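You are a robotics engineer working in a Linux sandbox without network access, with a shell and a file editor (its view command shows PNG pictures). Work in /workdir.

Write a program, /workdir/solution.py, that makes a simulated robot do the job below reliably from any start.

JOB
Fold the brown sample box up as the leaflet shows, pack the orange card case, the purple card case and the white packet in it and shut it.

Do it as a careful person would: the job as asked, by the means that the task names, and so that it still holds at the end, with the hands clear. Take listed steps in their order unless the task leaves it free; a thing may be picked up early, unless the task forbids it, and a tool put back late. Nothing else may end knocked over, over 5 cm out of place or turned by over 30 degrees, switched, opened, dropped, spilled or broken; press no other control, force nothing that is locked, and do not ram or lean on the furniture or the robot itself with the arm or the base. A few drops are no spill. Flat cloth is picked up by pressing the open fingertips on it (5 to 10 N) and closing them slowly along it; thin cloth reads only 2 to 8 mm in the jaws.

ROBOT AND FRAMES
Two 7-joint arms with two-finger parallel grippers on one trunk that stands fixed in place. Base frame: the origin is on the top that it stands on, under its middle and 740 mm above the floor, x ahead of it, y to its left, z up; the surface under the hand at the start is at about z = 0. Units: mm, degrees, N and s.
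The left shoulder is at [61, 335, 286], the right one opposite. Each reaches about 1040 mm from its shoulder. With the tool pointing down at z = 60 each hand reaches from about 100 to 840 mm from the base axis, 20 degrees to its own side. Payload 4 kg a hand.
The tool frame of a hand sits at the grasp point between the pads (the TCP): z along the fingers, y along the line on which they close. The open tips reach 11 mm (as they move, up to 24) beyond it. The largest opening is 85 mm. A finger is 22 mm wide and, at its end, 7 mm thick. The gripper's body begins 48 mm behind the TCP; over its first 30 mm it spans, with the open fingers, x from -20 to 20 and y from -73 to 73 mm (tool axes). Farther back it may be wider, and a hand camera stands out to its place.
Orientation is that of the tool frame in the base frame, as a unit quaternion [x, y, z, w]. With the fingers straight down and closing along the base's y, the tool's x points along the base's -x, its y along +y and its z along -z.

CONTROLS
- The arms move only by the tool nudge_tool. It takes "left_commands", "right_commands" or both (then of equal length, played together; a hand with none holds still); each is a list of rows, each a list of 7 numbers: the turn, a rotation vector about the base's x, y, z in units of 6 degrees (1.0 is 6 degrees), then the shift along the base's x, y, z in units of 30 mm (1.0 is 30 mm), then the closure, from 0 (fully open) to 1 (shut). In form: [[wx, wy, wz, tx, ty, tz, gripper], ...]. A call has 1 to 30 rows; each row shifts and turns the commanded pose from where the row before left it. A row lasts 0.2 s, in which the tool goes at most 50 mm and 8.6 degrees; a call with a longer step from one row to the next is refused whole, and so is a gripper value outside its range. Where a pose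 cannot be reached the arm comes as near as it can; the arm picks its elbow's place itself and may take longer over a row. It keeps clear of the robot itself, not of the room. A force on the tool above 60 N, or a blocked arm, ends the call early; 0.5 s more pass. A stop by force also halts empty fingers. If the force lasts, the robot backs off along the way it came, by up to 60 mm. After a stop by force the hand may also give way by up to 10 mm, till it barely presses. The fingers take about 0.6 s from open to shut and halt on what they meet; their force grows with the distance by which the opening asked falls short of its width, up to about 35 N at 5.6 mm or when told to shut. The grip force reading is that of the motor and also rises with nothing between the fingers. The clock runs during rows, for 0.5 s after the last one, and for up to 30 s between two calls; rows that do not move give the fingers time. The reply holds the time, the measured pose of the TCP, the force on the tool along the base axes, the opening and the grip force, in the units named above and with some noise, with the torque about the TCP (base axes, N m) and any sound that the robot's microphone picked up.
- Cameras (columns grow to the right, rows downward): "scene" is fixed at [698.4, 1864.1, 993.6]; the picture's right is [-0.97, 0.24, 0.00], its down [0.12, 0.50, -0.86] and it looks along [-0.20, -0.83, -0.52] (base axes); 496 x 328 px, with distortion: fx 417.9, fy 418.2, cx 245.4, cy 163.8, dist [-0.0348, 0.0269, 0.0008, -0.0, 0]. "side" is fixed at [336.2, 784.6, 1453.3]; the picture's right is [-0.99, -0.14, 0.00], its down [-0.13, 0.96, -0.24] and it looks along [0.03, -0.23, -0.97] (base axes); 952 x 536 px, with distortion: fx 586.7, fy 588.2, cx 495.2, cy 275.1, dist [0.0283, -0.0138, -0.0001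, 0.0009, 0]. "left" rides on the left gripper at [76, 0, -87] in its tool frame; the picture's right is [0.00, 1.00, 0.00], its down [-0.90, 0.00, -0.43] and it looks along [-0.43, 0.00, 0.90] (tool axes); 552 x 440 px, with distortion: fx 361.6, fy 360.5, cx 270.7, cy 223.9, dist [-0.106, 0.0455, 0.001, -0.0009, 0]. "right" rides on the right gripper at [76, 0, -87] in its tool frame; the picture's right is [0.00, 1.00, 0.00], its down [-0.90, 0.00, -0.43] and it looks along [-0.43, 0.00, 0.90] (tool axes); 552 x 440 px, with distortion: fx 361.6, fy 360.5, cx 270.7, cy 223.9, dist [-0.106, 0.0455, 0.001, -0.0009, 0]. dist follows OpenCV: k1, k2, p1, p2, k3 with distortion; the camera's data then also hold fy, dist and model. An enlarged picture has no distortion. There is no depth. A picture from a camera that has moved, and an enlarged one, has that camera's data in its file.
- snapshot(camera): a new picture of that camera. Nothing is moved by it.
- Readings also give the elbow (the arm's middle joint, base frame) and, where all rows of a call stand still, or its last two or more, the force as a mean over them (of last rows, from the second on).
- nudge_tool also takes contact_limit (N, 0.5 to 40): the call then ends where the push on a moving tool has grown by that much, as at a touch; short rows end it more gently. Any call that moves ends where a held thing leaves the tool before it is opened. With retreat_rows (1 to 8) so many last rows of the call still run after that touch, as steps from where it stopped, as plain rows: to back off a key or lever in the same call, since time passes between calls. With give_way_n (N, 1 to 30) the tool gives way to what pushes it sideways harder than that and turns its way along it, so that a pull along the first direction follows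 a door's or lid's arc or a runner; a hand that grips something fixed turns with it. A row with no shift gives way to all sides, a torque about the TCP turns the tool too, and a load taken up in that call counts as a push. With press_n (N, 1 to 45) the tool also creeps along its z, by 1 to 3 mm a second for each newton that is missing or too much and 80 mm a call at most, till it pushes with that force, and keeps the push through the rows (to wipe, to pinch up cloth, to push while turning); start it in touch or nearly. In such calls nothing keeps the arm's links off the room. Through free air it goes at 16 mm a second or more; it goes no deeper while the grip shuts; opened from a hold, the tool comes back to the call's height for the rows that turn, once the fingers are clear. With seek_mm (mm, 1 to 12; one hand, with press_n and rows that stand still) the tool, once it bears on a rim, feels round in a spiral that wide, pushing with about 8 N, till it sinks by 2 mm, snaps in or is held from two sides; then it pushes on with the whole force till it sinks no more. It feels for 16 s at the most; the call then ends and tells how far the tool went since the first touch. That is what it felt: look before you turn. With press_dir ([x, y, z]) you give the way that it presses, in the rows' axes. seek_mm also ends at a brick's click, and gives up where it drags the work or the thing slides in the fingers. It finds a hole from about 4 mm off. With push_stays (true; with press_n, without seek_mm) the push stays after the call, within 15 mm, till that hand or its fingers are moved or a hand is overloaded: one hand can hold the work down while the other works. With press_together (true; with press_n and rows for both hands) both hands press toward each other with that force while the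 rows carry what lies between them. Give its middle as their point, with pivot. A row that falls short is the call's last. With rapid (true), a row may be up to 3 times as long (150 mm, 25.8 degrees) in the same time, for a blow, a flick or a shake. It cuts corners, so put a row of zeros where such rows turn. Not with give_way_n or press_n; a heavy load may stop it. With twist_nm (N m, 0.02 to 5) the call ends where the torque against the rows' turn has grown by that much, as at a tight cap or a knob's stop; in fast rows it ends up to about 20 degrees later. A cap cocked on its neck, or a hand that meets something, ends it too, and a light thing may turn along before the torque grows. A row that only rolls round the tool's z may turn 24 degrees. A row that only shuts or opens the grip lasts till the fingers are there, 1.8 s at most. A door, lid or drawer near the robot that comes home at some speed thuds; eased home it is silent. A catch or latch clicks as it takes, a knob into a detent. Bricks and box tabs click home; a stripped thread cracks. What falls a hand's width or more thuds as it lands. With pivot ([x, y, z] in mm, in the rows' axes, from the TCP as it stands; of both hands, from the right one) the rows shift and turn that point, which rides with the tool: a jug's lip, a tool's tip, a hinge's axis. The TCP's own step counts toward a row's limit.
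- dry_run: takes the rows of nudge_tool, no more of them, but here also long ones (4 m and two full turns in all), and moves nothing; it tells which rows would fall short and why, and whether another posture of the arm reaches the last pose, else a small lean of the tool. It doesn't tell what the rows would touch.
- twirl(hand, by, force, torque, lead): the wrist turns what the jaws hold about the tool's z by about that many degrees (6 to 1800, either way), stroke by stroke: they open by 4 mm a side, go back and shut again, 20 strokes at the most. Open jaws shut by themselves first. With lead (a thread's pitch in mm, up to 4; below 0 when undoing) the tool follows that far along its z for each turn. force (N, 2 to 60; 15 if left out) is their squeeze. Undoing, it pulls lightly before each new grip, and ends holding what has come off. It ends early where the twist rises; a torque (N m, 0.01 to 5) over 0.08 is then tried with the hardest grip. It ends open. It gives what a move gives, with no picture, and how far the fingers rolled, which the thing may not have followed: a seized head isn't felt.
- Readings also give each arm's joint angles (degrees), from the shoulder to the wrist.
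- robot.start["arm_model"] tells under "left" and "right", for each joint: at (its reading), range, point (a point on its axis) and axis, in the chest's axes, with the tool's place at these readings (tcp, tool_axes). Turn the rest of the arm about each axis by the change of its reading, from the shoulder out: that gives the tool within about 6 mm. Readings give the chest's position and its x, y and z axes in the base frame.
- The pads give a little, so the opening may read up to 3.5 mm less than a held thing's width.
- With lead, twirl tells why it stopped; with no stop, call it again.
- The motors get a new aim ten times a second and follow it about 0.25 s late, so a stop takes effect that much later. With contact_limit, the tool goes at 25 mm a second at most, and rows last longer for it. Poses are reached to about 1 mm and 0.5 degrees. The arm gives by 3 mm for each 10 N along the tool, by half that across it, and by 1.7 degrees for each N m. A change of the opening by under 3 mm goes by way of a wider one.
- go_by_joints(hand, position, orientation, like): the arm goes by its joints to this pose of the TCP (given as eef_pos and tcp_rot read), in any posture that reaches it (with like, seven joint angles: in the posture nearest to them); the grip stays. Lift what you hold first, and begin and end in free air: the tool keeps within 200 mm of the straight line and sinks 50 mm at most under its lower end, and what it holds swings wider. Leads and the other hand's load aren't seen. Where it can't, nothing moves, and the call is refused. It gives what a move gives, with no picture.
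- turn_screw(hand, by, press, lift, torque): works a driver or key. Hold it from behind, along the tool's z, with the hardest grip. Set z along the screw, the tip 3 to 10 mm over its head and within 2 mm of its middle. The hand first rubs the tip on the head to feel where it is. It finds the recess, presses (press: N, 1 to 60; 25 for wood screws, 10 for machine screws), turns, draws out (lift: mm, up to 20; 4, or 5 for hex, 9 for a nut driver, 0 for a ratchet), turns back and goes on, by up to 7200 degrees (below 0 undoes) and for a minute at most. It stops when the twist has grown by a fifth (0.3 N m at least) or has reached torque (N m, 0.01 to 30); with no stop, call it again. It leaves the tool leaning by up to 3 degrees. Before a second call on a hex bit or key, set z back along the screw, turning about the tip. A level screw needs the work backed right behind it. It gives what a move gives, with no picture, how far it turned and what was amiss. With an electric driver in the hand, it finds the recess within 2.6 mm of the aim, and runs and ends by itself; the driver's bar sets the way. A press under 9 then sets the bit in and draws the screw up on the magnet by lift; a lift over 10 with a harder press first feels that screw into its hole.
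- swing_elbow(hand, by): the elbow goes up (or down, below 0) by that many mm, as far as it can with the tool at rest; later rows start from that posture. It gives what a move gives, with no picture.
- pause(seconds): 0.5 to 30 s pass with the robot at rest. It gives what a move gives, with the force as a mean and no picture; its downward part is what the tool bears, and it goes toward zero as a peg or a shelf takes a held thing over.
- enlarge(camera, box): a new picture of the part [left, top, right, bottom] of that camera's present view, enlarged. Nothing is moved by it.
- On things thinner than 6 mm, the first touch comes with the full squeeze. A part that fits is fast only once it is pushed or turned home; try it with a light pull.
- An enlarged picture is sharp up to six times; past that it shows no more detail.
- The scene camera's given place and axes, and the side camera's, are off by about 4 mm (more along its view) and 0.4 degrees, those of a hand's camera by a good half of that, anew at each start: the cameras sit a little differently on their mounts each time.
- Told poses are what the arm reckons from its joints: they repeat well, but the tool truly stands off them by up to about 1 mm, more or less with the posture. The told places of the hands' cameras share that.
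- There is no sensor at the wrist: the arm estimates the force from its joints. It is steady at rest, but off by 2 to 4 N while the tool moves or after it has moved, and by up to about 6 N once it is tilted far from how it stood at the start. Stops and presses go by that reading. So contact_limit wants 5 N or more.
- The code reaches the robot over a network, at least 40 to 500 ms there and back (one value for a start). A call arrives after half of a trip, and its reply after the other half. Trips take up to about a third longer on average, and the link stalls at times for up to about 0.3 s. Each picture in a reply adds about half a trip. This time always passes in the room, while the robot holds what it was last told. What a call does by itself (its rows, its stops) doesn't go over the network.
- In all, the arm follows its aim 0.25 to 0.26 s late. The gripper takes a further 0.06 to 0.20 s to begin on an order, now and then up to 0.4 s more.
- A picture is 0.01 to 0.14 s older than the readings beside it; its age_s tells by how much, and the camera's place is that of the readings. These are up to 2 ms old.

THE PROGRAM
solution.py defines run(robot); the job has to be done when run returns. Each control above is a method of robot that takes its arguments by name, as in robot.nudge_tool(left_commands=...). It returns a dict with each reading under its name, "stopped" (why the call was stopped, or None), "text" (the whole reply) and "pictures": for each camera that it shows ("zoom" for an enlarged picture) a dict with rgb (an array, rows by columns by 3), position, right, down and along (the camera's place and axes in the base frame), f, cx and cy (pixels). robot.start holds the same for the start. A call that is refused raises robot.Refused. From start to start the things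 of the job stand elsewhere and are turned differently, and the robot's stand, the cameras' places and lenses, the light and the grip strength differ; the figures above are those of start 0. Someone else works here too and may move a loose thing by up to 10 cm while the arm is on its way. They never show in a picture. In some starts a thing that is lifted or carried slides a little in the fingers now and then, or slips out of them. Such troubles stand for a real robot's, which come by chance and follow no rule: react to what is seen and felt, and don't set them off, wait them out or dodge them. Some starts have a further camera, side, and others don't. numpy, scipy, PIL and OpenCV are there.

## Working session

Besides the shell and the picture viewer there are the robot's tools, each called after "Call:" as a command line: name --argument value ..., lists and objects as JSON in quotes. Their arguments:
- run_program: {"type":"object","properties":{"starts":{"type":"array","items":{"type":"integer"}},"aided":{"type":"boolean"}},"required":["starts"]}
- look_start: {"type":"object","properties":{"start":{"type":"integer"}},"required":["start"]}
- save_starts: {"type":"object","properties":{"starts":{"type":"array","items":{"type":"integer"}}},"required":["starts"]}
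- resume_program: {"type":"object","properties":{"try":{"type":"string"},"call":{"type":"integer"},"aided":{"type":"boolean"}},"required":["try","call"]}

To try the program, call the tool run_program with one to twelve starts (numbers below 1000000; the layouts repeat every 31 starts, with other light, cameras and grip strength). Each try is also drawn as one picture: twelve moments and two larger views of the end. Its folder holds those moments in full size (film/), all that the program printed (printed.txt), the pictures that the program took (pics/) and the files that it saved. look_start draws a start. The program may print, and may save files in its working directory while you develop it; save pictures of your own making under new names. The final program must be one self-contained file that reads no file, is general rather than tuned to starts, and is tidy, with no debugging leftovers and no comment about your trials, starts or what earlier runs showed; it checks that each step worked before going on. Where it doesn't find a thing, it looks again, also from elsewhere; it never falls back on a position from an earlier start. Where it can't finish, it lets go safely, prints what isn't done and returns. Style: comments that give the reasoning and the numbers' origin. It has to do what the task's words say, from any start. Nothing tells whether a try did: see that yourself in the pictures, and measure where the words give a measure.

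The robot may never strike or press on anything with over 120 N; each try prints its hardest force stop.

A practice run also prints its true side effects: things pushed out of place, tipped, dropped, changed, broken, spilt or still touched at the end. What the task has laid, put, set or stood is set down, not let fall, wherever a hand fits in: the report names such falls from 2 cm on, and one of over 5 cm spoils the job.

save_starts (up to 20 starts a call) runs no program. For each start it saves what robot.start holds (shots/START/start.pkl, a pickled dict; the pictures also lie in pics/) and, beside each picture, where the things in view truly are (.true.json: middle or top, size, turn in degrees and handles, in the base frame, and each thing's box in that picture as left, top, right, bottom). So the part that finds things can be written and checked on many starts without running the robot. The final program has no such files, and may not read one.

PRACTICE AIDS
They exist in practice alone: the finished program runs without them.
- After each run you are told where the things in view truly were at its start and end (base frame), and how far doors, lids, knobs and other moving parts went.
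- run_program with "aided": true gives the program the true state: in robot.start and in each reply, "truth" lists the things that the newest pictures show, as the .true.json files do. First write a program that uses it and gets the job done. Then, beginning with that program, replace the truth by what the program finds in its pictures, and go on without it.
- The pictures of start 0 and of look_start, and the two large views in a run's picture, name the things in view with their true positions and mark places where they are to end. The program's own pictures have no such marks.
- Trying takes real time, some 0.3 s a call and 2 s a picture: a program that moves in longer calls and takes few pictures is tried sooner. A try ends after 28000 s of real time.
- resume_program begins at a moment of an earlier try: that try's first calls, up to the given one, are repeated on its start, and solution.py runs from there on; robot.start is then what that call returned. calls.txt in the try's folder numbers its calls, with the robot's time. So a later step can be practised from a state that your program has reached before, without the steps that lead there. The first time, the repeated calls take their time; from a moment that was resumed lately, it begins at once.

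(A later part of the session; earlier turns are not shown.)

```bash
cd /workdir; cat src/f_tmove.py src/e_plan.py
```

```text
# ---------------------------------------------------------------- where to put things

ROOMY = 12.0                     # a stroke with this score leaves enough margin for the arms' sway
ENOUGH = 7.0                     # with this score it is still done where the box lies
BLANK_MIDDLE = np.array([0.0, 60.0, 0.0])


@functools.cache
def tipped_tools(leans):
    """Tools that close along a frame's x and lean in the plane of their pads."""
    return [(downward(camera, lean * Y), 0.3 * abs(lean)) for camera in (90, -90) for lean in leans]


def best_grip(hand, grips, frames, room, gap):
    """Of grips (pose in a thing's frame, awkwardness), the roomiest for a thing that takes all
    these frames in turn. Returns its score and the grip."""
    tcp, axes, awkward = (np.array(values) for values in zip(*[(grip.tcp, grip.axes, awkward) for grip, awkward in grips]))
    tcp = np.stack([frame.point(tcp) for frame in frames], axis=1)
    axes = np.stack([frame.axes @ axes for frame in frames], axis=1)
    free = np.minimum(arm_posture(hand, tcp.reshape(-1, 3), axes.reshape(-1, 3, 3))[2].reshape(len(grips), -1).min(axis=1), AMPLE)
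    kept = free > 0
    if not kept.any():
        return free.max(), None
    free[kept] = np.minimum(free[kept], room.gaps(arm_shape(hand, tcp[kept], axes[kept], gap)[0]).reshape(kept.sum(), -1).min(axis=1))
    scores = rating(free, awkward)
    return scores.max(), grips[scores.argmax()][0]


def wall_grips(box):
    """The pads on a standing side, low enough to hold it and with the knuckles above it."""
    return [(Pose.of_tip(np.array([s * HALF_X, y, 16.0]), axes), awkward + 0.03 * abs(y))
            for side, s in SIDES.items() if box.folds[side + " side"] > 40
            for y in (-30, 0, 30) for axes, awkward in tipped_tools((0, -18, 18, -32, 32))]


@functools.cache
def dragging_grips():
    """The shut fingertips on the floor. They grip the card better than the table does (0.6 against
    0.42), so that the flat blank follows them, though it does not turn with them."""
    return [(pressing_pose(np.array([x, y, CARD]), downward(camera, lean)), 0.3 * np.linalg.norm(lean) + 0.03 * abs(y))
            for x in (-80, 0, 80) for y in (0, 180) for camera in range(0, 360, 90) for lean in LEANS[:1] + LEANS[9:17]]


def item_grips(item, leans=(0, -15, 15, -30, 30), across=0):
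    """The pads low on an item's sides (`across` 0) or ends (1)."""
    tools = [(turn(90 * across * Z) @ axes, awkward) for axes, awkward in tipped_tools(leans)]
    return [(Pose.of_tip((5 + tip_extent(axes, Z)) * Z, axes, item.size[across]), awkward) for axes, awkward in tools]


def packing_choices(item, box, taken):
    """An item's possible places in the box, and its grips. The cases lie left and right, with room
    for the knuckles toward the sides. The packet goes between them, so it is held by its ends."""
    if item.name == "white packet":
        spots, grips = [(0, 6)], item_grips(item, (0, -15, 15), 1)
    else:
        spots, grips = [(-63, 2), (63, 2)], item_grips(item, (0, -15, 15))
    points = [box.point((*spot, CARD)) for spot in spots]
    return [Item(item.name, *point[:2], box.yaw + half, CARD) for point in points for half in (0, 180)
            if all(np.linalg.norm(other.origin - point) > 40 for other in taken)], grips


def packed(item, box):
    """Whether an item lies on the floor of the folded box, clear of where the wings and the flap come down."""
    corners = box.local(item.point(grid((-0.5, 0.5), (-0.5, 0.5)).reshape(-1, 3) * item.size))
    return box.rolled() and bool(np.all((corners[:, :2] > (-113, -55)) & (corners[:, :2] < (113, 65))))


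class Packing:
    """Stands for the packing and the shutting among the strokes, since the packed box is not slid.
    The `giver` is the hand on whose side the items lie."""
    name = "packing"

    def __init__(self, folds, giver):
        self.folds, self.closing, self.giver = folds, closing_duet(folds), giver

    def share(self, box, room, held=None, least=0.0, enough=math.inf):
        scores = [self.closing.share(box, room, None, least, enough).score]
        for name in list(SIZES)[1:] if scores[0] else []:
            places, grips = packing_choices(Item(name, 0, 0, 0), box, [])
            scores += [best_grip(self.giver, grips, [place], room, FULL_GAP)[0] for place in places[::2]]
        return Share(min(scores))


def sliding(box, target, bow, count):
    """The box's places on its way to the target, turning by the difference of their yaws;
    its middle swings aside by the vector `bow`."""
    start, end = box.point(BLANK_MIDDLE), target.point(BLANK_MIDDLE)
    places = []
    for t in np.linspace(0, 1, count + 1):
        yaw = box.yaw + wrap(target.yaw - box.yaw) * t
        middle = start + (end - start) * t + bow * sin(180 * t)
        places.append(box.at(*(middle - BLANK_MIDDLE[1] * level(yaw + 90))[:2], yaw))
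    return places


class Slide:
    """A hand, its grip on the box, and the way by which it takes the box to a target. `hand` is None
    where there is no way clear of the room and of the `fixed` items."""

    def __init__(self, box, target, room, fixed=()):
        self.target, self.hand = target, None
        grips = wall_grips(box) or dragging_grips()
        if max(best_grip(hand, grips, [box, target], room, 40)[0] for hand in HANDS) < ENOUGH:
            return
        # Flat card that lies under one of the robot's feet has to come out from there.
        beneath = room.floor_gaps(box.cloud()).min() < 10
        for self.bow in [0 * X] + [size * level(side) for size in (40, 90) for side in range(0, 360, 45)]:
            self.places = sliding(box, target, self.bow, 10)
            clouds = np.array([place.cloud() for place in self.places])
            clear = room.floor_gaps(clouds, beneath).min(axis=1)
            inside = -outside(np.array([place.point(BLANK_MIDDLE) for place in self.places]), room.table)
            if (np.all(clear >= min(clear[0] - 5, 20)) and inside.min() > min(inside[0] - 1, 100)
                    and not any(map(self.sweeps, fixed))):
                score, self.grip, hand = max(((*best_grip(hand, grips, self.places, room, 40), hand) for hand in HANDS), key=lambda plan: plan[0])
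                self.hand = hand if score > ENOUGH else None
                return

    def sweeps(self, item):
        return in_the_way(item, self.places, 10) or in_the_way(item, [self.target], 40)


def distance_to(points, boxes):
    """How far points are from under the card, with the box in any of these places."""
    return gaps(as_balls(points * (1, 1, 0))[:, None], thinned(as_balls(np.vstack([box.cloud() for box in boxes]) * (1, 1, 0))))


def in_the_way(item, boxes, margin):
    return distance_to(item.balls()[:, :3], boxes).min() < margin + 10


FOOTING = np.array([(s * x, y, 0) for s in (-1, 1) for x, y in ((HALF_X, -HALF_Y), (LID_X, FLAP_CREASE))])


def well_placed(box, room, margin=0.0):
    """Whether the floor and the lid lie on the table and the card is clear of all that stands there."""
    return outside(box.point(FOOTING), room.table).max() < -margin and room.floor_gaps(box.cloud()).min() > 25 + margin


def first_move(box, room, strokes, fixed=()):
    """Which of the sides' strokes to begin with, and the drag to the nearest place where it has room (None: here).
    That side is then the handle by which the box can be slid and turned."""
    shifts = grid(*[np.arange(-200, 201, 20)] * 2).reshape(-1, 3)
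    for wanted in (1.4 * ROOMY, ROOMY, ENOUGH):
        for shift in shifts[np.argsort(dot(shifts, shifts))]:
            place = box.at(*(box.origin + shift)[:2], box.yaw)
            scores = [stroke.share(place, room, least=wanted if shift.any() else ENOUGH).score for stroke in strokes]
            for i in np.argsort(scores)[::-1][:np.count_nonzero(scores)]:
                if max(best_grip(hand, wall_grips(place.folded(strokes[i].leaves)), [place], room, 40)[0] for hand in HANDS) > ROOMY:
                    slide = Slide(box, place, room, fixed) if shift.any() else None
                    if not slide or slide.hand:
                        return i, slide
    raise Trouble("no room to begin with a side")


class Itinerary:
    """Finds the places to which the box is slid so that each step has room."""

    def __init__(self, room, steps, giver):
        self.room, self.agenda = room, []
        folds = Box(0, 0, 0).folds
        for step in steps:
            self.agenda.append(step(folds))
            folds = {**folds, **self.agenda[-1].leaves}
        self.agenda.append(Packing(folds, giver))
        spots = np.random.default_rng(1).uniform((100, -560, -180), (680, 560, 180), (60000, 3))
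        footings = (spots * (1, 1, 0))[:, None] + np.vstack([FOOTING, BLANK_MIDDLE]) @ turn(np.outer(spots[:, 2], Z)).transpose(0, 2, 1)
        self.spots = spots[(outside(footings, room.table).max(axis=1) < 0) & (room.floor_gaps(footings).min(axis=1) > 25)][:6000]
        self.suits = functools.cache(self.suits)

    def suits(self, stroke, spot):
        place = Box(*self.spots[spot], stroke.folds)
        return well_placed(place, self.room) and stroke.share(place, self.room, least=ROOMY, enough=ROOMY).score > ROOMY

    def next_slide(self, box, first, fixed=()):
        """The slide to the nearest place where the most steps from `first` on can be done in a row,
        and their number. If no such place is in reach, a slide toward one."""
        def costs(frame):
            return np.linalg.norm(self.spots[:, :2] - frame.origin[:2], axis=1) / 60 + np.abs(wrap(self.spots[:, 2] - frame.yaw)) / 20

        best, count, beyond, failures = None, 0, None, 0
        for spot in np.argsort(costs(box)):
            if first + count == len(self.agenda) or failures > 60:
                break
            # The furthest step is asked first: it is the one that other places failed at.
            if all(self.suits(self.agenda[step], spot) for step in range(first + count, first - 1, -1)):
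                slide = Slide(box, box.at(*self.spots[spot]), self.room, fixed)
                beyond = beyond or slide.target
                failures += not slide.hand
                while slide.hand and first + count < len(self.agenda) and self.suits(self.agenda[first + count], spot):
                    best, count = slide, count + 1
        if beyond and not best:
            nearer = np.flatnonzero(costs(beyond) < 0.7 * costs(beyond)[costs(box).argmin()])
            halfway = (box.at(*self.spots[spot]) for spot in nearer[np.argsort(np.maximum(costs(box), costs(beyond))[nearer])])
            slides = (Slide(box, place, self.room, fixed) for place in halfway if well_placed(place, self.room))
            best = next((slide for slide in itertools.islice(slides, 100) if slide.hand), None)
        return best, count

    def slides(self, box, first, fixed=()):
        """The slides from here to the end of the job, as far as they can be foreseen."""
        slides = []
        while first < len(self.agenda) and len(slides) < 8:
            slide, count = self.next_slide(box, first, fixed)
            if slide is None:
                break
            slides.append(slide)
            first += count
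            box = slide.target.folded(self.agenda[min(first, len(self.agenda) - 1)].folds)
        return slides


class Carry:
    """A hand, its grip on an item, and where it is to take the item."""

    def __init__(self, hand, item, target, grips, room):
        self.hand, self.item, self.target = hand, item, target
        self.score, self.grip = best_grip(hand, grips, [item, target], room, FULL_GAP)
        self.boxed = target.origin[2] > 0

    def load(self):
        """The held item as balls in the tool's frame."""
        return as_balls((self.item.local(self.item.balls()[:, :3]) - self.grip.tcp) @ self.grip.axes, 10)

    def wide(self, item):
        return self.grip.placed(item).opened(min(FULL_GAP, self.grip.gap + 24))

    def over(self, item):
        """An item is carried low, so that it would not fall far; it crosses walls with 12 mm to spare."""
        return self.grip.placed(item).opened(0).shifted((WALL + 12 if item.origin[2] > 0 else 20) * Z)

    def has_way(self, start, room, cloud):
        """Whether the hand can get to the item and on to the target, with the other arm out of the way."""
        other = as_balls([SHOULDER[OTHER[self.hand]] + height * Z for height in (0, 70)], 62)
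        return bool(route(self.hand, start, self.wide(self.item).lifted_to(HOVER), room, cloud, other)
                    and route(self.hand, self.over(self.item), self.over(self.target), room, cloud, other, self.load()))


def packing_carries(item, box, taken, room):
    """The ways to put an item in the box, the roomiest first."""
    places, grips = packing_choices(item, box, taken)
    carries = [Carry(hand, item, place, grips, room) for hand in HANDS for place in places]
    return sorted((carry for carry in carries if carry.score > 3), key=lambda carry: -carry.score)


def parking_carries(item, room, boxes, later, others):
    """The ways to set an item down clear of the box in all the places `boxes`: first those that are also
    clear of the `later` ones, and near. Behind the arms' columns it would be hard to get back."""
    spots = grid(np.arange(130, 900, 35), np.arange(-1000, 1001, 35)).reshape(-1, 3)
    spots = spots[(outside(spots, room.table) < -75) & (room.floor_gaps(spots) > 90)]
    free = np.min([distance_to(spots, boxes) - 110] + [np.linalg.norm(spots - other.origin, axis=1) - 125 for other in others], axis=0)
    costs = np.linalg.norm(spots - item.origin, axis=1) + (1000 * (distance_to(spots, later) < 110) if later else 0)
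    grips = [grip for across in (0, 1) if item.size[across] < FULL_GAP - 15 for grip in item_grips(item, across=across)]
    scores = {hand: best_grip(hand, grips, [item], room, FULL_GAP)[0] for hand in HANDS}
    choices = [(costs[i] + 60 * max(ROOMY - scores[hand], 0), hand, i) for hand in HANDS if scores[hand] > 0
               for i in np.flatnonzero(free > 0) if 250 < np.linalg.norm((spots[i] - SHOULDER[hand])[:2]) < 720]
    for _, hand, i in sorted(choices):
        swing = bearing(spots[i] - SHOULDER[hand]) - bearing(item.origin - SHOULDER[hand])
        for twist in (0, -45, 45):
            parked = Item(item.name, *spots[i, :2], item.yaw + swing + twist)
            if best_grip(hand, grips, [parked], room, FULL_GAP)[0] > 2 * ROOMY:
                carry = Carry(hand, item, parked, grips, room)
                if carry.score > 0:
                    yield carry

# ---------------------------------------------------------------- sharing a fold between the hands

HOVER = 75.0                     # height of the fingertips before and after a stroke
AMPLE = 35.0                     # more clearance than this counts for nothing


def rating(free, awkward):
    """A clearance, less a cost for leaning and rolling the tool that counts where room is ample."""
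    return free - awkward * np.clip(free / AMPLE, 0, 1)


def key_poses(way):
    """A few poses that stand for a path when its clearance is reckoned."""
    traits = np.array([[*pose.tcp, *(100 * pose.axes.ravel()), *pose.push] for pose in way])
    chosen, apart = [], np.full(len(way), math.inf)
    for i in range(len(way)):
        if apart[i] > 32 or i == len(way) - 1:
            chosen.append(way[i])
            apart = np.minimum(apart, np.linalg.norm(traits - traits[i], axis=1))
    return chosen


class Paths:
    """The key poses of several paths in the box's frame, as arrays."""

    def __init__(self, ways):
        keys = [key_poses(way) for way in ways]
        self.owner = np.repeat(np.arange(len(keys)), [len(poses) for poses in keys])
        self.firsts = np.flatnonzero(np.diff(self.owner, prepend=-1))
        self.tcp, self.axes, self.tip, self.push = (np.array([getattr(pose, name) for poses in keys for pose in poses])
                                                    for name in ("tcp", "axes", "tip", "push"))
        self.gap = max(pose.gap for poses in keys for pose in poses)

    def reach(self, hand, box, room, least):
        """For the paths on which this hand keeps that much freedom: {number: (freedom, awkwardness, the arm's balls)}"""
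        tcp, axes = box.point(self.tcp), box.axes @ self.axes
        # Fingers that come down beside the table would catch on its edge.
        on_table = np.where(self.tip[:, 2] < CARD, -outside(tcp, room.table) - 5, AMPLE)
        free = np.min([arm_posture(hand, tcp, axes)[2], strength(hand, tcp, self.push), on_table], axis=0)
        kept = (np.minimum.reduceat(free, self.firsts) > least)[self.owner]
        if not kept.any():
            return {}
        balls = arm_shape(hand, tcp[kept], axes[kept], self.gap)[0]
        free[kept] = np.minimum(free[kept], room.gaps(balls))
        free = np.minimum.reduceat(free, self.firsts)
        rolls = wrap(bearing(axes[self.firsts, :, 0]) - bearing(tcp[self.firsts] - SHOULDER[hand]))
        return {i: (free[i], 0.02 * abs(rolls[i]), balls[self.owner[kept] == i]) for i in np.flatnonzero(free > least)}


def thinned(balls):
    """One ball of each group that nearly coincides."""
    balls = balls.reshape(-1, 4)
    return balls[np.unique(np.round(balls / 12) @ (1e6, 1e3, 1, 1e9), return_index=True)[1]]


def pressing_pose(point, axes):
    """The shut fingers touching a level face at this point."""
    return Pose.of_tip(point + tip_extent(axes, Z) * Z, axes)


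LEANS = [np.zeros(3)] + [size * level(side) for size in (14, 28, 40) for side in range(0, 360, 45)]
HOLDING_TOOLS = np.array([downward(camera, lean) for camera in range(0, 360, 45) for lean in LEANS])


class Share:
    """Which hand works, where the other one presses, and the paths that they take in turn."""

    def __init__(self, score, worker=None, hold=None, legs=()):
        self.score, self.worker, self.hold, self.legs = score, worker, hold, legs


class Stroke:
    """One fold, in the box's frame. `ways` are the paths that the working hand may take, `holds` the
    points where the other one may pin the box with its `push`. `stages` are the folds on the way,
    `leaves` those that it should leave, and `least` those that must be reached, in their sum, with
    none over `most`. `clicks` is the number of tabs that must have been heard to go home."""

    def __init__(self, name, folds, ways, holds, push, stages, leaves, least, most=math.inf, clicks=0):
        self.name, self.ways, self.leaves, self.least, self.most, self.clicks = name, ways, leaves, least, most, clicks
        self.folds, self.paths, self.push = folds, Paths(ways), np.array(push, float)
        self.tips = np.repeat(np.array(holds, float), len(HOLDING_TOOLS), axis=0)
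        self.axes = np.tile(HOLDING_TOOLS, (len(holds), 1, 1))
        self.tcp = self.tips + 4 * Z - tip_reach(0) * self.axes[:, :, 2]
        self.leaning = 0.2 * np.degrees(np.arccos(-self.axes[:, 2, 2]))

        # How clear each hold is of the card and of the working hand does not depend on the box's place.
        holding = hand_balls(self.tcp, self.axes)
        box = Box(0, 0, 0, folds).pinned(holds[0][1])
        card = np.vstack([box.folded(stage).cloud() for stage in stages])
        clear = gaps(holding[:, :GRIPPER], thinned(as_balls(card[card[:, 2] > CARD + 6]))) + 15
        working = hand_balls(self.paths.tcp, self.paths.axes, self.paths.gap)
        self.clear = [np.minimum(clear, gaps(holding, thinned(working[self.paths.owner == i])) + 8) for i in range(len(ways))]

    def done(self, folds, clicks, slack):
        return (sum(folds[name] - angle for name, angle in self.least.items()) >= -slack
                and max(folds[name] for name in self.least) <= self.most + slack and (clicks >= self.clicks or slack >= 3))

    def share(self, box, room, held=None, least=0.0, enough=math.inf):
        """The roomiest way to do it that scores above `least`, or the first one that scores `enough`.
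        `held` is (hand, pose) of a hold that may be kept."""
        best = Share(least)
        for worker in HANDS:
            holder = OTHER[worker]
            paths = self.paths.reach(worker, box, room, best.score)
            if not paths:
                continue
            tcp, axes = box.point(self.tcp), box.axes @ self.axes
            freedom = strength(holder, tcp, self.push)
            if freedom.max() <= best.score:
                continue
            freedom = np.minimum(freedom, arm_posture(holder, tcp, axes)[2])
            awkward = self.leaning + 0.02 * np.abs(wrap(bearing(axes[:, :, 0]) - bearing(tcp - SHOULDER[holder])))
            if held and held[0] == holder:
                # A hold that stays keeps the box where it was measured.
                apart = np.linalg.norm(box.point(self.tips) - held[1].tip, axis=1) + 100 * np.abs(axes - held[1].axes).max(axis=(1, 2))
                awkward[apart < 15] -= 8
            for i, (free, cost, balls) in sorted(paths.items(), key=lambda path: -rating(*path[1][:2])):
                frees = np.minimum(np.minimum(freedom, self.clear[i]), free)
                hope = rating(frees, awkward + cost)
                order = np.argsort(-hope)[:np.count_nonzero(hope > best.score)]
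                # The likeliest holds first, then a sample of the rest.
                for batch in (order[:24], order[24::max(1, len(order) // (72 if enough < math.inf else 400))]):
                    if len(batch) and hope[batch[0]] > best.score:
                        holding = arm_shape(holder, tcp[batch], axes[batch])[0]
                        scores = rating(np.min([frees[batch], room.gaps(holding), gaps(holding, thinned(balls)) + 8], axis=0), awkward[batch] + cost)
                        if scores.max() > best.score:
                            hold = batch[scores.argmax()]
                            best = Share(scores.max(), worker, pressing_pose(self.tips[hold], self.axes[hold]), [self.ways[i]])
                            if best.score >= enough:
                                return best
        return best if best.worker else Share(0.0)


class Duet:
    """A fold in which the hands take turns. `leading` and `answering` are the choices for each,
    as lists of paths; an answer begins with the pose that pins the box, clear of the `stage`."""

    def __init__(self, name, folds, leading, answering, push, stage):
        self.name, self.folds, self.push, self.stage = name, folds, np.array(push, float), stage
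        self.parts = [(choices, Paths(sum(choices, []))) for choices in (leading, answering)]

    @staticmethod
    def choices(hand, part, box, room, least):
        choices, paths = part
        reach = paths.reach(hand, box, room, least)
        for number, legs in enumerate(choices):
            found = [reach.get(number * len(legs) + i) for i in range(len(legs))]
            if all(found):
                yield [balls for _, _, balls in found], min(free for free, _, _ in found), found[0][1], legs

    def share(self, box, room, held=None, least=0.0, enough=math.inf):
        best = Share(least)
        card = box.folded(self.stage).cloud()
        card = as_balls(card[card[:, 2] > WALL + 15])
        for worker in HANDS:
            leads = list(self.choices(worker, self.parts[0], box, room, best.score))
            answers = [(balls, min(free, gaps(balls[0][:, :GRIPPER], card).min() + 20), cost, legs)
                       for balls, free, cost, legs in self.choices(OTHER[worker], self.parts[1], box, room, best.score)] if leads else []
            pairs = [(min(lead[1], answer[1]), lead[2] + answer[2], lead, answer) for lead in leads for answer in answers]
            for free, cost, lead, answer in sorted(pairs, key=lambda pair: -rating(*pair[:2])):
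                turns = [answer[0][0], *itertools.chain(*zip(lead[0], answer[0][1:]))]
                for waiting, moving in zip(turns, turns[1:]):
                    if rating(free, cost) > best.score:
                        free = min(free, gaps(moving, waiting[-1]).min() + 8)
                if rating(free, cost) > best.score:
                    best = Share(rating(free, cost), worker, answer[3][0][0], list(itertools.chain(*zip(lead[3], answer[3][1:]))))
                    if best.score >= enough:
                        return best
        return best if best.worker else Share(0.0)
```

```bash
cd /workdir; cat src/a_geometry.py src/b_box.py src/c_arm.py
```

```text
import collections
import copy
import functools
import itertools
import math

import cv2
import numpy as np
from scipy.linalg import block_diag
from scipy.spatial.distance import cdist
from scipy.spatial.transform import Rotation

X, Y, Z = np.eye(3)
HANDS = ("left", "right")
OTHER = {"left": "right", "right": "left"}


class Trouble(Exception):
    """A step could not be done; the text says which."""


# ---------------------------------------------------------------- geometry

def unit(v):
    v = np.asarray(v, float)
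    return v / np.maximum(np.sqrt(dot(v, v)), 1e-9)[..., None]


def dot(a, b):
    return np.einsum("...i,...i->...", a, b)


def cos(degrees):
    return np.cos(np.radians(degrees))


def sin(degrees):
    return np.sin(np.radians(degrees))


def wrap(degrees):
    return (degrees + 180) % 360 - 180


def bearing(v):
    v = np.asarray(v, float)
    return np.degrees(np.arctan2(v[..., 1], v[..., 0]))


def level(degrees):
    """The level unit vector with this bearing."""
    degrees = np.asarray(degrees, float)
    return np.stack([cos(degrees), sin(degrees), np.zeros_like(degrees)], axis=-1)


def turn(vector):
    """The rotation matrix of a rotation vector in degrees."""
    return Rotation.from_rotvec(np.radians(vector)).as_matrix()


def turn_vector(matrix):
    return np.degrees(Rotation.from_matrix(matrix).as_rotvec())


def downward(camera, lean=(0.0, 0.0, 0.0)):
    """Tool axes with the fingers down, the camera on the side with that bearing and
    the wrist leaning over by the level vector `lean` (degrees)."""
    x = level(camera)
    z = np.broadcast_to(-Z, x.shape)
    return turn(np.cross(Z, lean)) @ np.stack([x, np.cross(z, x), z], axis=-1)


def corners_of(xs, ys, zs):
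    return np.array(list(itertools.product(xs, ys, zs)), float)


def grid(xs, ys):
    """Points on the table's plane, x along the columns."""
    x, y = np.meshgrid(xs, ys)
    return np.stack([x, y, np.zeros_like(x)], axis=-1).astype(float)


def outside(points, solid):
    """How far points lie outside a convex solid, which is rows of outward normal and offset."""
    return functools.reduce(np.maximum, (points[..., :3] @ face[:3] - face[3] for face in solid))


class Frame:
    """The place and turn of a thing that lies level."""

    def __init__(self, x, y, yaw, z=0.0):
        self.origin = np.array([x, y, z], float)
        self.yaw = yaw
        self.axes = np.array([[cos(yaw), -sin(yaw), 0], [sin(yaw), cos(yaw), 0], Z])

    def point(self, local):
        return self.origin + np.asarray(local, float) @ self.axes.T

    def local(self, point):
        return (np.asarray(point, float) - self.origin) @ self.axes

    def motions(self, points, _):
        """How points of the thing move with its x, y and yaw."""
        return np.stack(np.broadcast_arrays(X, Y, np.radians(np.cross(Z, points - self.origin))), axis=1)


def moved(before, after, lever=150.0):
    """How far a thing has moved, at a point that far from its middle."""
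    return np.linalg.norm(after.origin - before.origin) + lever * math.radians(abs(wrap(after.yaw - before.yaw)))


# ---------------------------------------------------------------- the box

# The box's own frame: origin on the table under the middle of the floor, x along its
# width, y toward the lid. All sizes are measured on pictures of the flat blank.
CARD = 3.0                       # thickness; the creases lie in its middle
HALF_X, HALF_Y = 121.5, 71.5     # floor, to its creases
WALL = 45.0                      # height of the walls
EAR_Y = 68.0                     # where the ears hinge on the sides
TOP, INNER = 7.0, 42.0           # wall top and inner wall, without the tabs
LID_X, LID = 117.0, 133.0        # half width and depth of the lid
FLAP = 37.0                      # lid flap and lid wings
FRONT_CREASE = -HALF_Y - WALL
LID_CREASE = HALF_Y + WALL
FLAP_CREASE = LID_CREASE + LID
SIDES = {"left": -1, "right": 1}
SLOTS = [[(s * 49, -66.8), (s * 85.6, -66.8), (s * 85.6, -62.3), (s * 49, -62.3)] for s in (-1, 1)]


def both_halves(half):
    return half + [(-x, y) for x, y in reversed(half)]


def make_panels():
    """name: (panel it hangs on, point of the crease, direction away from the crease, outline)"""
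    panels = {
        "floor": (None, (0, HALF_Y), -Y, both_halves([(122.5, -71.5), (122.5, 71.5)])),
        "front wall": ("floor", (0, -HALF_Y), -Y, both_halves([(122.5, -71.5), (122.5, -117)])),
        "wall top": ("front wall", (0, FRONT_CREASE), -Y, both_halves([(118.7, -116.5), (118.3, -123.5)])),
        "inner wall": ("wall top", (0, FRONT_CREASE - TOP), -Y, both_halves(
            [(118.3, -123.5), (116, -166), (84.6, -166), (82.7, -169), (52, -169), (49.6, -166)])),
        "back wall": ("floor", (0, HALF_Y), Y, both_halves([(122, 71.5), (122, 117.5)])),
        "lid": ("back wall", (0, LID_CREASE), Y, both_halves([(117.6, 116.5), (117.6, 250.5)])),
        "lid flap": ("lid", (0, FLAP_CREASE), Y, both_halves([(112, 249.5), (100.5, 286.7)])),
    }
    for side, s in SIDES.items():
        def mirrored(outline):
            return [(s * x, y) for x, y in outline]
        panels[side + " side"] = ("floor", (s * HALF_X, 0), s * X, mirrored(
            [(121.5, -68.8), (166.5, -68.8), (166.5, 68.8), (121.5, 68.8)]))
        panels[side + " front ear"] = (side + " side", (0, -EAR_Y), -Y, mirrored(
            [(124.8, -68), (164.7, -68), (164.7, -107), (155, -126.3), (124.8, -126.3)]))
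        panels[side + " back ear"] = (side + " side", (0, EAR_Y), Y, mirrored(
            [(124.8, 68), (164.7, 68), (164.7, 101.2), (154.8, 121), (124.8, 121)]))
        panels[side + " lid wing"] = ("lid", (s * LID_X, 0), s * X, mirrored(
            [(117, 123.6), (124.8, 125.1), (132.1, 130), (139.7, 138.4), (147.1, 150.3),
             (154.2, 164.3), (154.2, 229), (117, 243.5)]))
    return panels


PANELS = make_panels()


def hangs_on(name, crease):
    """Whether a panel moves with that panel's crease."""
    return name is not None and (name == crease or hangs_on(PANELS[name][0], crease))


HANGS_ON = np.array([[hangs_on(name, crease) for crease in PANELS] for name in PANELS])
# Once the inner wall is rolled in, it holds all of these square.
SQUARED = dict.fromkeys(("front wall", "wall top", "inner wall", "left side", "right side", "left front ear", "right front ear"), 90.0)


class Box(Frame):
    """Where the box lies and how far each crease is folded (degrees from flat)."""

    name = "brown sample box"

    def __init__(self, x, y, yaw, folds=None):
        super().__init__(x, y, yaw)
        self.folds = {**dict.fromkeys(PANELS, 0.0), **(folds or {})}

    def at(self, x, y, yaw):
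        return Box(x, y, yaw, self.folds)

    def folded(self, folds):
        return Box(*self.origin[:2], self.yaw, {**self.folds, **folds})

    def rolled(self):
        return self.folds["front wall"] > 80 and self.folds["wall top"] + self.folds["inner wall"] > 155

    def pinned(self, y):
        """The box as it stands while it is pinned to the table there: behind the floor, that tips the tray up."""
        if y < HALF_Y:
            return self
        lid = self.folds["lid"] * (y < LID_CREASE)
        bend = self.folds["back wall"] + self.folds["lid"] - lid
        return self.folded({"floor": bend, "back wall": bend, "lid": lid})

    def bears(self, point):
        """Whether a panel that lies flat is under this point."""
        return any(outline[:, 2].max() < 2 * CARD and cv2.pointPolygonTest(outline[:, :2].astype(np.float32), tuple(point[:2]), False) > 0
                   for outline in map(self.outline, PANELS))

    def placing(self, name):
        """Rotation and shift that take a panel from the flat blank to its place."""
        parent, crease, away, _ = PANELS[name]
        axes, origin = self.placing(parent) if parent else (self.axes, self.origin)
        fold = turn(self.folds[name] * np.cross(away, Z))
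        hinge = np.array([*crease, CARD / 2])
        return axes @ fold, origin + axes @ (hinge - fold @ hinge)

    def placings(self):
        return tuple(map(np.array, zip(*map(self.placing, PANELS))))

    def stepped(self, step):
        """The box with its numbers changed: x, y, yaw and the folds."""
        return Box(*(self.origin[:2] + step[:2]), self.yaw + step[2], {name: self.folds[name] + more for name, more in zip(PANELS, step[3:])})

    def motions(self, points, panels):
        """How points on these panels move with each of the box's numbers."""
        axes, origins = self.placings
        hinges = origins + dot(axes, np.array([[(*panel[1], CARD / 2)] for panel in PANELS.values()]))
        creases = dot(axes, np.array([[np.cross(panel[2], Z)] for panel in PANELS.values()]))
        folding = np.radians(np.cross(creases, points[:, None] - hinges)) * HANGS_ON[panels, :, None]
        return np.concatenate([super().motions(points, panels), folding], axis=1)

    def on_panel(self, name, flat, depth=CARD / 2):
        """Where points of the flat blank now are; depth 0 is the box's outer face."""
        axes, origin = self.placing(name)
        flat = np.asarray(flat, float)
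        return origin + np.concatenate([flat, np.full((*flat.shape[:-1], 1), depth)], axis=-1) @ axes.T

    def outline(self, name, depth=CARD / 2):
        return self.on_panel(name, PANELS[name][3], depth)

    def cloud(self):
        """Points all over the card, to keep the hands off it."""
        return self.point(folded_points(tuple(self.folds.items())))


@functools.lru_cache(maxsize=500)
def folded_points(folds):
    box = Box(0, 0, 0, dict(folds))
    return np.vstack([box.on_panel(name, cover(panel[3])) for name, panel in PANELS.items()])


def cover(outline, spacing=24.0):
    """Points on the rim and the face of an outline, at most `spacing` apart."""
    corners = np.array(outline, float)
    rim = [a + (b - a) * t for a, b in zip(corners, np.roll(corners, -1, axis=0))
           for t in np.linspace(0, 1, math.ceil(np.linalg.norm(b - a) / spacing), endpoint=False)]
    low, high = corners.min(0), corners.max(0)
    xs, ys = (np.linspace(a, b, math.ceil((b - a) / spacing) + 1)[1:-1] for a, b in zip(low, high))
    face = [(x, y) for x in xs for y in ys if cv2.pointPolygonTest(corners.astype(np.float32), (x, y), False) > 0]
    return np.array(rim + face)


# Width, length and height of what is packed.
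SIZES = {"orange card case": (59, 99, 18), "purple card case": (59, 99, 18), "white packet": (44, 66, 20)}


class Item(Frame):
    """A thing to pack: origin under its middle, x along its width."""

    def __init__(self, name, x, y, yaw, z=0.0):
        super().__init__(x, y, yaw, z)
        self.name, self.size = name, np.array(SIZES[name], float)

    def at(self, x, y, yaw):
        return Item(self.name, x, y, yaw, self.origin[2])

    @property
    def placings(self):
        return self.axes[None], self.origin[None]

    def stepped(self, step):
        return self.at(*(self.origin[:2] + step[:2]), self.yaw + step[2])

    def corners(self, margin=0.0):
        return self.point(corners_of((-1, 1), (-1, 1), (-1, 1)) * (self.size / 2 + margin) + self.size[2] / 2 * Z)

    def balls(self):
        half = (self.size - self.size[2]) / 2
        spots = grid(np.linspace(-half[0], half[0], 3), np.linspace(-half[1], half[1], 5)).reshape(-1, 3)
        return as_balls(self.point(spots + self.size[2] / 2 * Z), 0.7 * self.size[2])


# ---------------------------------------------------------------- the arms and the room

# Link lengths and joint ranges follow robot.start["arm_model"].
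SHOULDER = {"left": np.array([60.0, 330.0, 286.0]), "right": np.array([60.0, -330.0, 286.0])}
UPPER_ARM, FOREARM, WRIST = 420.8, 314.4, 309.5
FOLDED_REACH = 243.0             # shoulder to wrist with the elbow at its 145 degree limit
# N mm per radian, and mm per N for the tool itself: fitted to presses on the table in many postures.
JOINT_STIFFNESS = np.array([890e3] * 4 + [516e3] * 3)
GIVE_ALONG, GIVE_ACROSS = 0.28, 0.08
MOST_LEAD = 35.0                 # the robot counts as blocked when it is sent 40 mm beyond where it is
FULL_GAP = 85.0
TIP_X, TIP_Y = 11.0, 6.3         # half size of the two shut fingertips; one finger is TIP_Y thick

# The hand and the mast as balls (x, y, z, radius), fitted to their pictures.
HAND_BALLS = np.array([
    (0, 0, -85, 42), (0, 0, -130, 44), (0, 42, -65, 24), (0, -42, -65, 24),
    (80, 0, -98, 28), (-50, 0, -115, 18), (50, 0, -168, 36),
    (0, 0, -175, 44), (0, 0, -220, 46), (0, 0, -265, 48), (0, 0, -WRIST, 54)], float)
MAST_BALLS = np.array([(0, 0, 30, 45), (35, 0, 75, 32), (-70, 0, 65, 36)]
                      + [(10 - 0.25 * z, 0, z, 26) for z in range(100, 1000, 45)], float)
# The links' balls as shares of wrist, elbow and shoulder, and the arms' columns. They are a little
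# larger than the arms look, since the robot refuses to bring its own parts closer than that.
LINK_BALLS = np.array([(1 - t, t, 0, 53) for t in (0.2, 0.4, 0.6, 0.8)] + [(0, 1 - t, t, 60) for t in np.arange(6) / 6])
BASE_BALLS = np.array([(*SHOULDER[hand][:2], z, 62) for hand in HANDS for z in (40, 120, 200, 286)])
FEET = [(60, 330, 50), (60, -330, 50), (15, 0, 55), (-60, 0, 45)]      # of the arms and the mast
FINGERS, GRIPPER, ELBOW = 4, 11, 19     # an arm's balls run from the fingers by the gripper to the elbow


def tip_reach(gap):
    """How far the fingertips stand beyond the TCP: they swing on 57.5 mm links."""
    return math.sqrt(57.5 ** 2 - (gap / 2 - 5.7) ** 2) - 33.8


def tip_extent(axes, direction):
    """How far the shut fingertips' rim stands out from the tool's axis in a direction."""
    return TIP_X * np.abs(direction @ axes[:, 0]) + TIP_Y * np.abs(direction @ axes[:, 1])


def arm_posture(hand, tcp, axes, elbow=None):
    """For tool poses (n of them): the wrist, the elbow, the slack to the joint limits in mm and the
    last joint's roll. The elbow is taken at its highest place unless it is given."""
    shoulder, along = SHOULDER[hand], axes[:, :, 2]
    wrist = tcp - WRIST * along
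    out = wrist - shoulder
    reach = np.sqrt(dot(out, out))
    if elbow is None:
        toward = out / reach[:, None]
        ahead = np.clip((UPPER_ARM ** 2 - FOREARM ** 2 + reach ** 2) / (2 * reach), -UPPER_ARM, UPPER_ARM)
        elbow = shoulder + ahead[:, None] * toward + np.sqrt(UPPER_ARM ** 2 - ahead ** 2)[:, None] * unit(Z - toward * toward[:, 2:])
    forearm = np.einsum("ni,nij->jn", unit(wrist - elbow), axes)
    bend, roll = np.degrees(np.arccos(np.clip(forearm[2], -1, 1))), bearing(forearm.T)
    # The wrist bends by 117 degrees at most. The elbow is thrown aside when the wrist is nearly
    # straight or right over the shoulder, and from about 150 degrees of roll on.
    return wrist, elbow, np.min([UPPER_ARM + FOREARM - reach, reach - FOLDED_REACH, np.hypot(out[:, 0], out[:, 1]) - 130,
                                 4 * (117 - bend), 4 * (bend - 22), 2 * (150 - np.abs(roll))], axis=0), roll


def hand_balls(tcp, axes, gap=0.0):
    """The hand as balls, for n tool poses."""
    fingers = [(0, s * y, tip_reach(gap) - back, radius) for s in (-1, 1) for y, back, radius in ((gap / 2, 14, 11), (gap * 0.37 + 20, 52, 18))]
    return placed_balls(np.vstack([fingers, HAND_BALLS]), tcp, axes)


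def placed_balls(local, tcp, axes):
    balls = np.repeat(local[None], len(tcp), axis=0)
    balls[..., :3] = tcp[:, None] + local[:, :3] @ axes.transpose(0, 2, 1)
    return balls


def arm_shape(hand, tcp, axes, gap=0.0, elbow=None):
    """The moving part of the arm as balls, and the slack to its joint limits."""
    tcp, axes = np.reshape(tcp, (-1, 3)), np.reshape(axes, (-1, 3, 3))
    wrist, elbow, slack, _ = arm_posture(hand, tcp, axes, elbow)
    joints = np.stack(np.broadcast_arrays(wrist, elbow, SHOULDER[hand]), axis=1)
    links = np.repeat(LINK_BALLS[None], len(tcp), axis=0)
    links[..., :3] = LINK_BALLS[:, :3] @ joints
    return np.concatenate([hand_balls(tcp, axes, gap), links], axis=1), slack


class Chain:
    """An arm's joints. The robot takes the least joint motion for each row, so that the elbow
    drifts from its highest place; this rehearses where it goes."""

    def __init__(self, model, chest):
        self.points, self.axes = np.array(model["point"]) + chest, unit(model["axis"])
        self.readings, self.tcp = np.array(model["at"]), np.array(model["tcp"]) + chest

    def place(self, angles):
        """The joints' points and axes, the TCP and the tool's turn from the model's posture."""
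        rotation, shift, points, axes = np.eye(3), np.zeros(3), [], []
        for point, axis, joint in zip(self.points, self.axes, turn(self.axes * (angles - self.readings)[:, None])):
            points.append(rotation @ point + shift)
            axes.append(rotation @ axis)
            rotation, shift = rotation @ joint, shift + rotation @ (point - joint @ point)
        return np.array(points), np.array(axes), rotation @ self.tcp + shift, rotation

    def rehearse(self, angles, poses):
        """The joints' points and axes at each pose; the arm has the first pose at these angles."""
        angles = np.array(angles, float)
        _, _, first_tcp, first_turn = self.place(angles)
        postures = []
        for pose in poses:
            for _ in range(2):
                points, axes, tcp, rotation = self.place(angles)
                error = np.concatenate([(first_tcp + pose.tcp - poses[0].tcp - tcp) / 1000, np.radians(
                    turn_vector(pose.axes @ poses[0].axes.T @ first_turn @ rotation.T))])
                jacobian = np.vstack([np.cross(axes, tcp - points).T / 1000, axes.T])
                angles = angles + np.degrees(jacobian.T @ np.linalg.solve(jacobian @ jacobian.T + 1e-4 * np.eye(6), error))
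            postures.append((points, axes))
        return postures


def yielding(posture, pose):
    """How far beyond a contact the tool has to be sent to give it the pose's push."""
    levers = np.cross(posture[1], pose.tip - posture[0])
    along = pose.axes[:, 2]
    lead = (levers @ pose.push / JOINT_STIFFNESS) @ levers + GIVE_ACROSS * pose.push + (GIVE_ALONG - GIVE_ACROSS) * along * (along @ pose.push)
    return lead * MOST_LEAD / max(np.linalg.norm(lead), MOST_LEAD)


def strength(hand, tips, pushes):
    """A score like a clearance: 12 where the arm just gives these pushes within its lead, and 0
    where a tenth is missing. The give grows with the square of the distance from the shoulder."""
    force = np.maximum(np.linalg.norm(pushes, axis=-1), 1.0)
    furthest = 1000 * np.sqrt((MOST_LEAD / force - GIVE_ALONG) / 1.55)
    return 12 + (furthest - np.linalg.norm((tips - SHOULDER[hand])[:, :2], axis=1)) / 4


def gaps(balls, others):
    """For each of n sets of balls, the least gap to one set of other balls."""
    a, b = balls.astype(np.float32), others.reshape(-1, 4).astype(np.float32)
    square = dot(a[..., :3], a[..., :3])[..., None] + dot(b[:, :3], b[:, :3]) - 2 * a[..., :3] @ b[:, :3].T
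    return (np.min(np.sqrt(np.maximum(square, 0)) - b[:, 3], axis=-1) - a[..., 3]).min(axis=-1)


def as_balls(points, radius=0.0):
    return np.column_stack([points, np.full(len(points), radius)])


class Room:
    """The table's outline, the convex solids that must not be touched, and the corners of those that block the view."""

    def __init__(self, table=None, solids=(), screens=()):
        self.table, self.solids, self.screens = table, list(solids), list(screens)

    def gaps(self, balls):
        """For each of n arms, the least gap to the room, the mast and the columns."""
        least = np.min([gaps(balls, MAST_BALLS), gaps(balls[:, :ELBOW], BASE_BALLS),
                        np.min(balls[:, FINGERS:, 2] - balls[:, FINGERS:, 3], axis=1) + 20], axis=0)
        for solid in self.solids:
            least = np.minimum(least, np.min(outside(balls, solid) - balls[..., 3], axis=1))
        return least

    def floor_gaps(self, points, beneath=False):
        """How far points on the table are from what stands on it. With `beneath`, low ones may lie under the feet."""
        feet = [np.hypot(points[..., 0] - x, points[..., 1] - y) - radius + 1000 * (beneath & (points[..., 2] < CARD)) for x, y, radius in FEET]
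        return np.min(feet + [outside(points[..., :3] * (1, 1, 0), solid) for solid in self.solids], axis=0)
```

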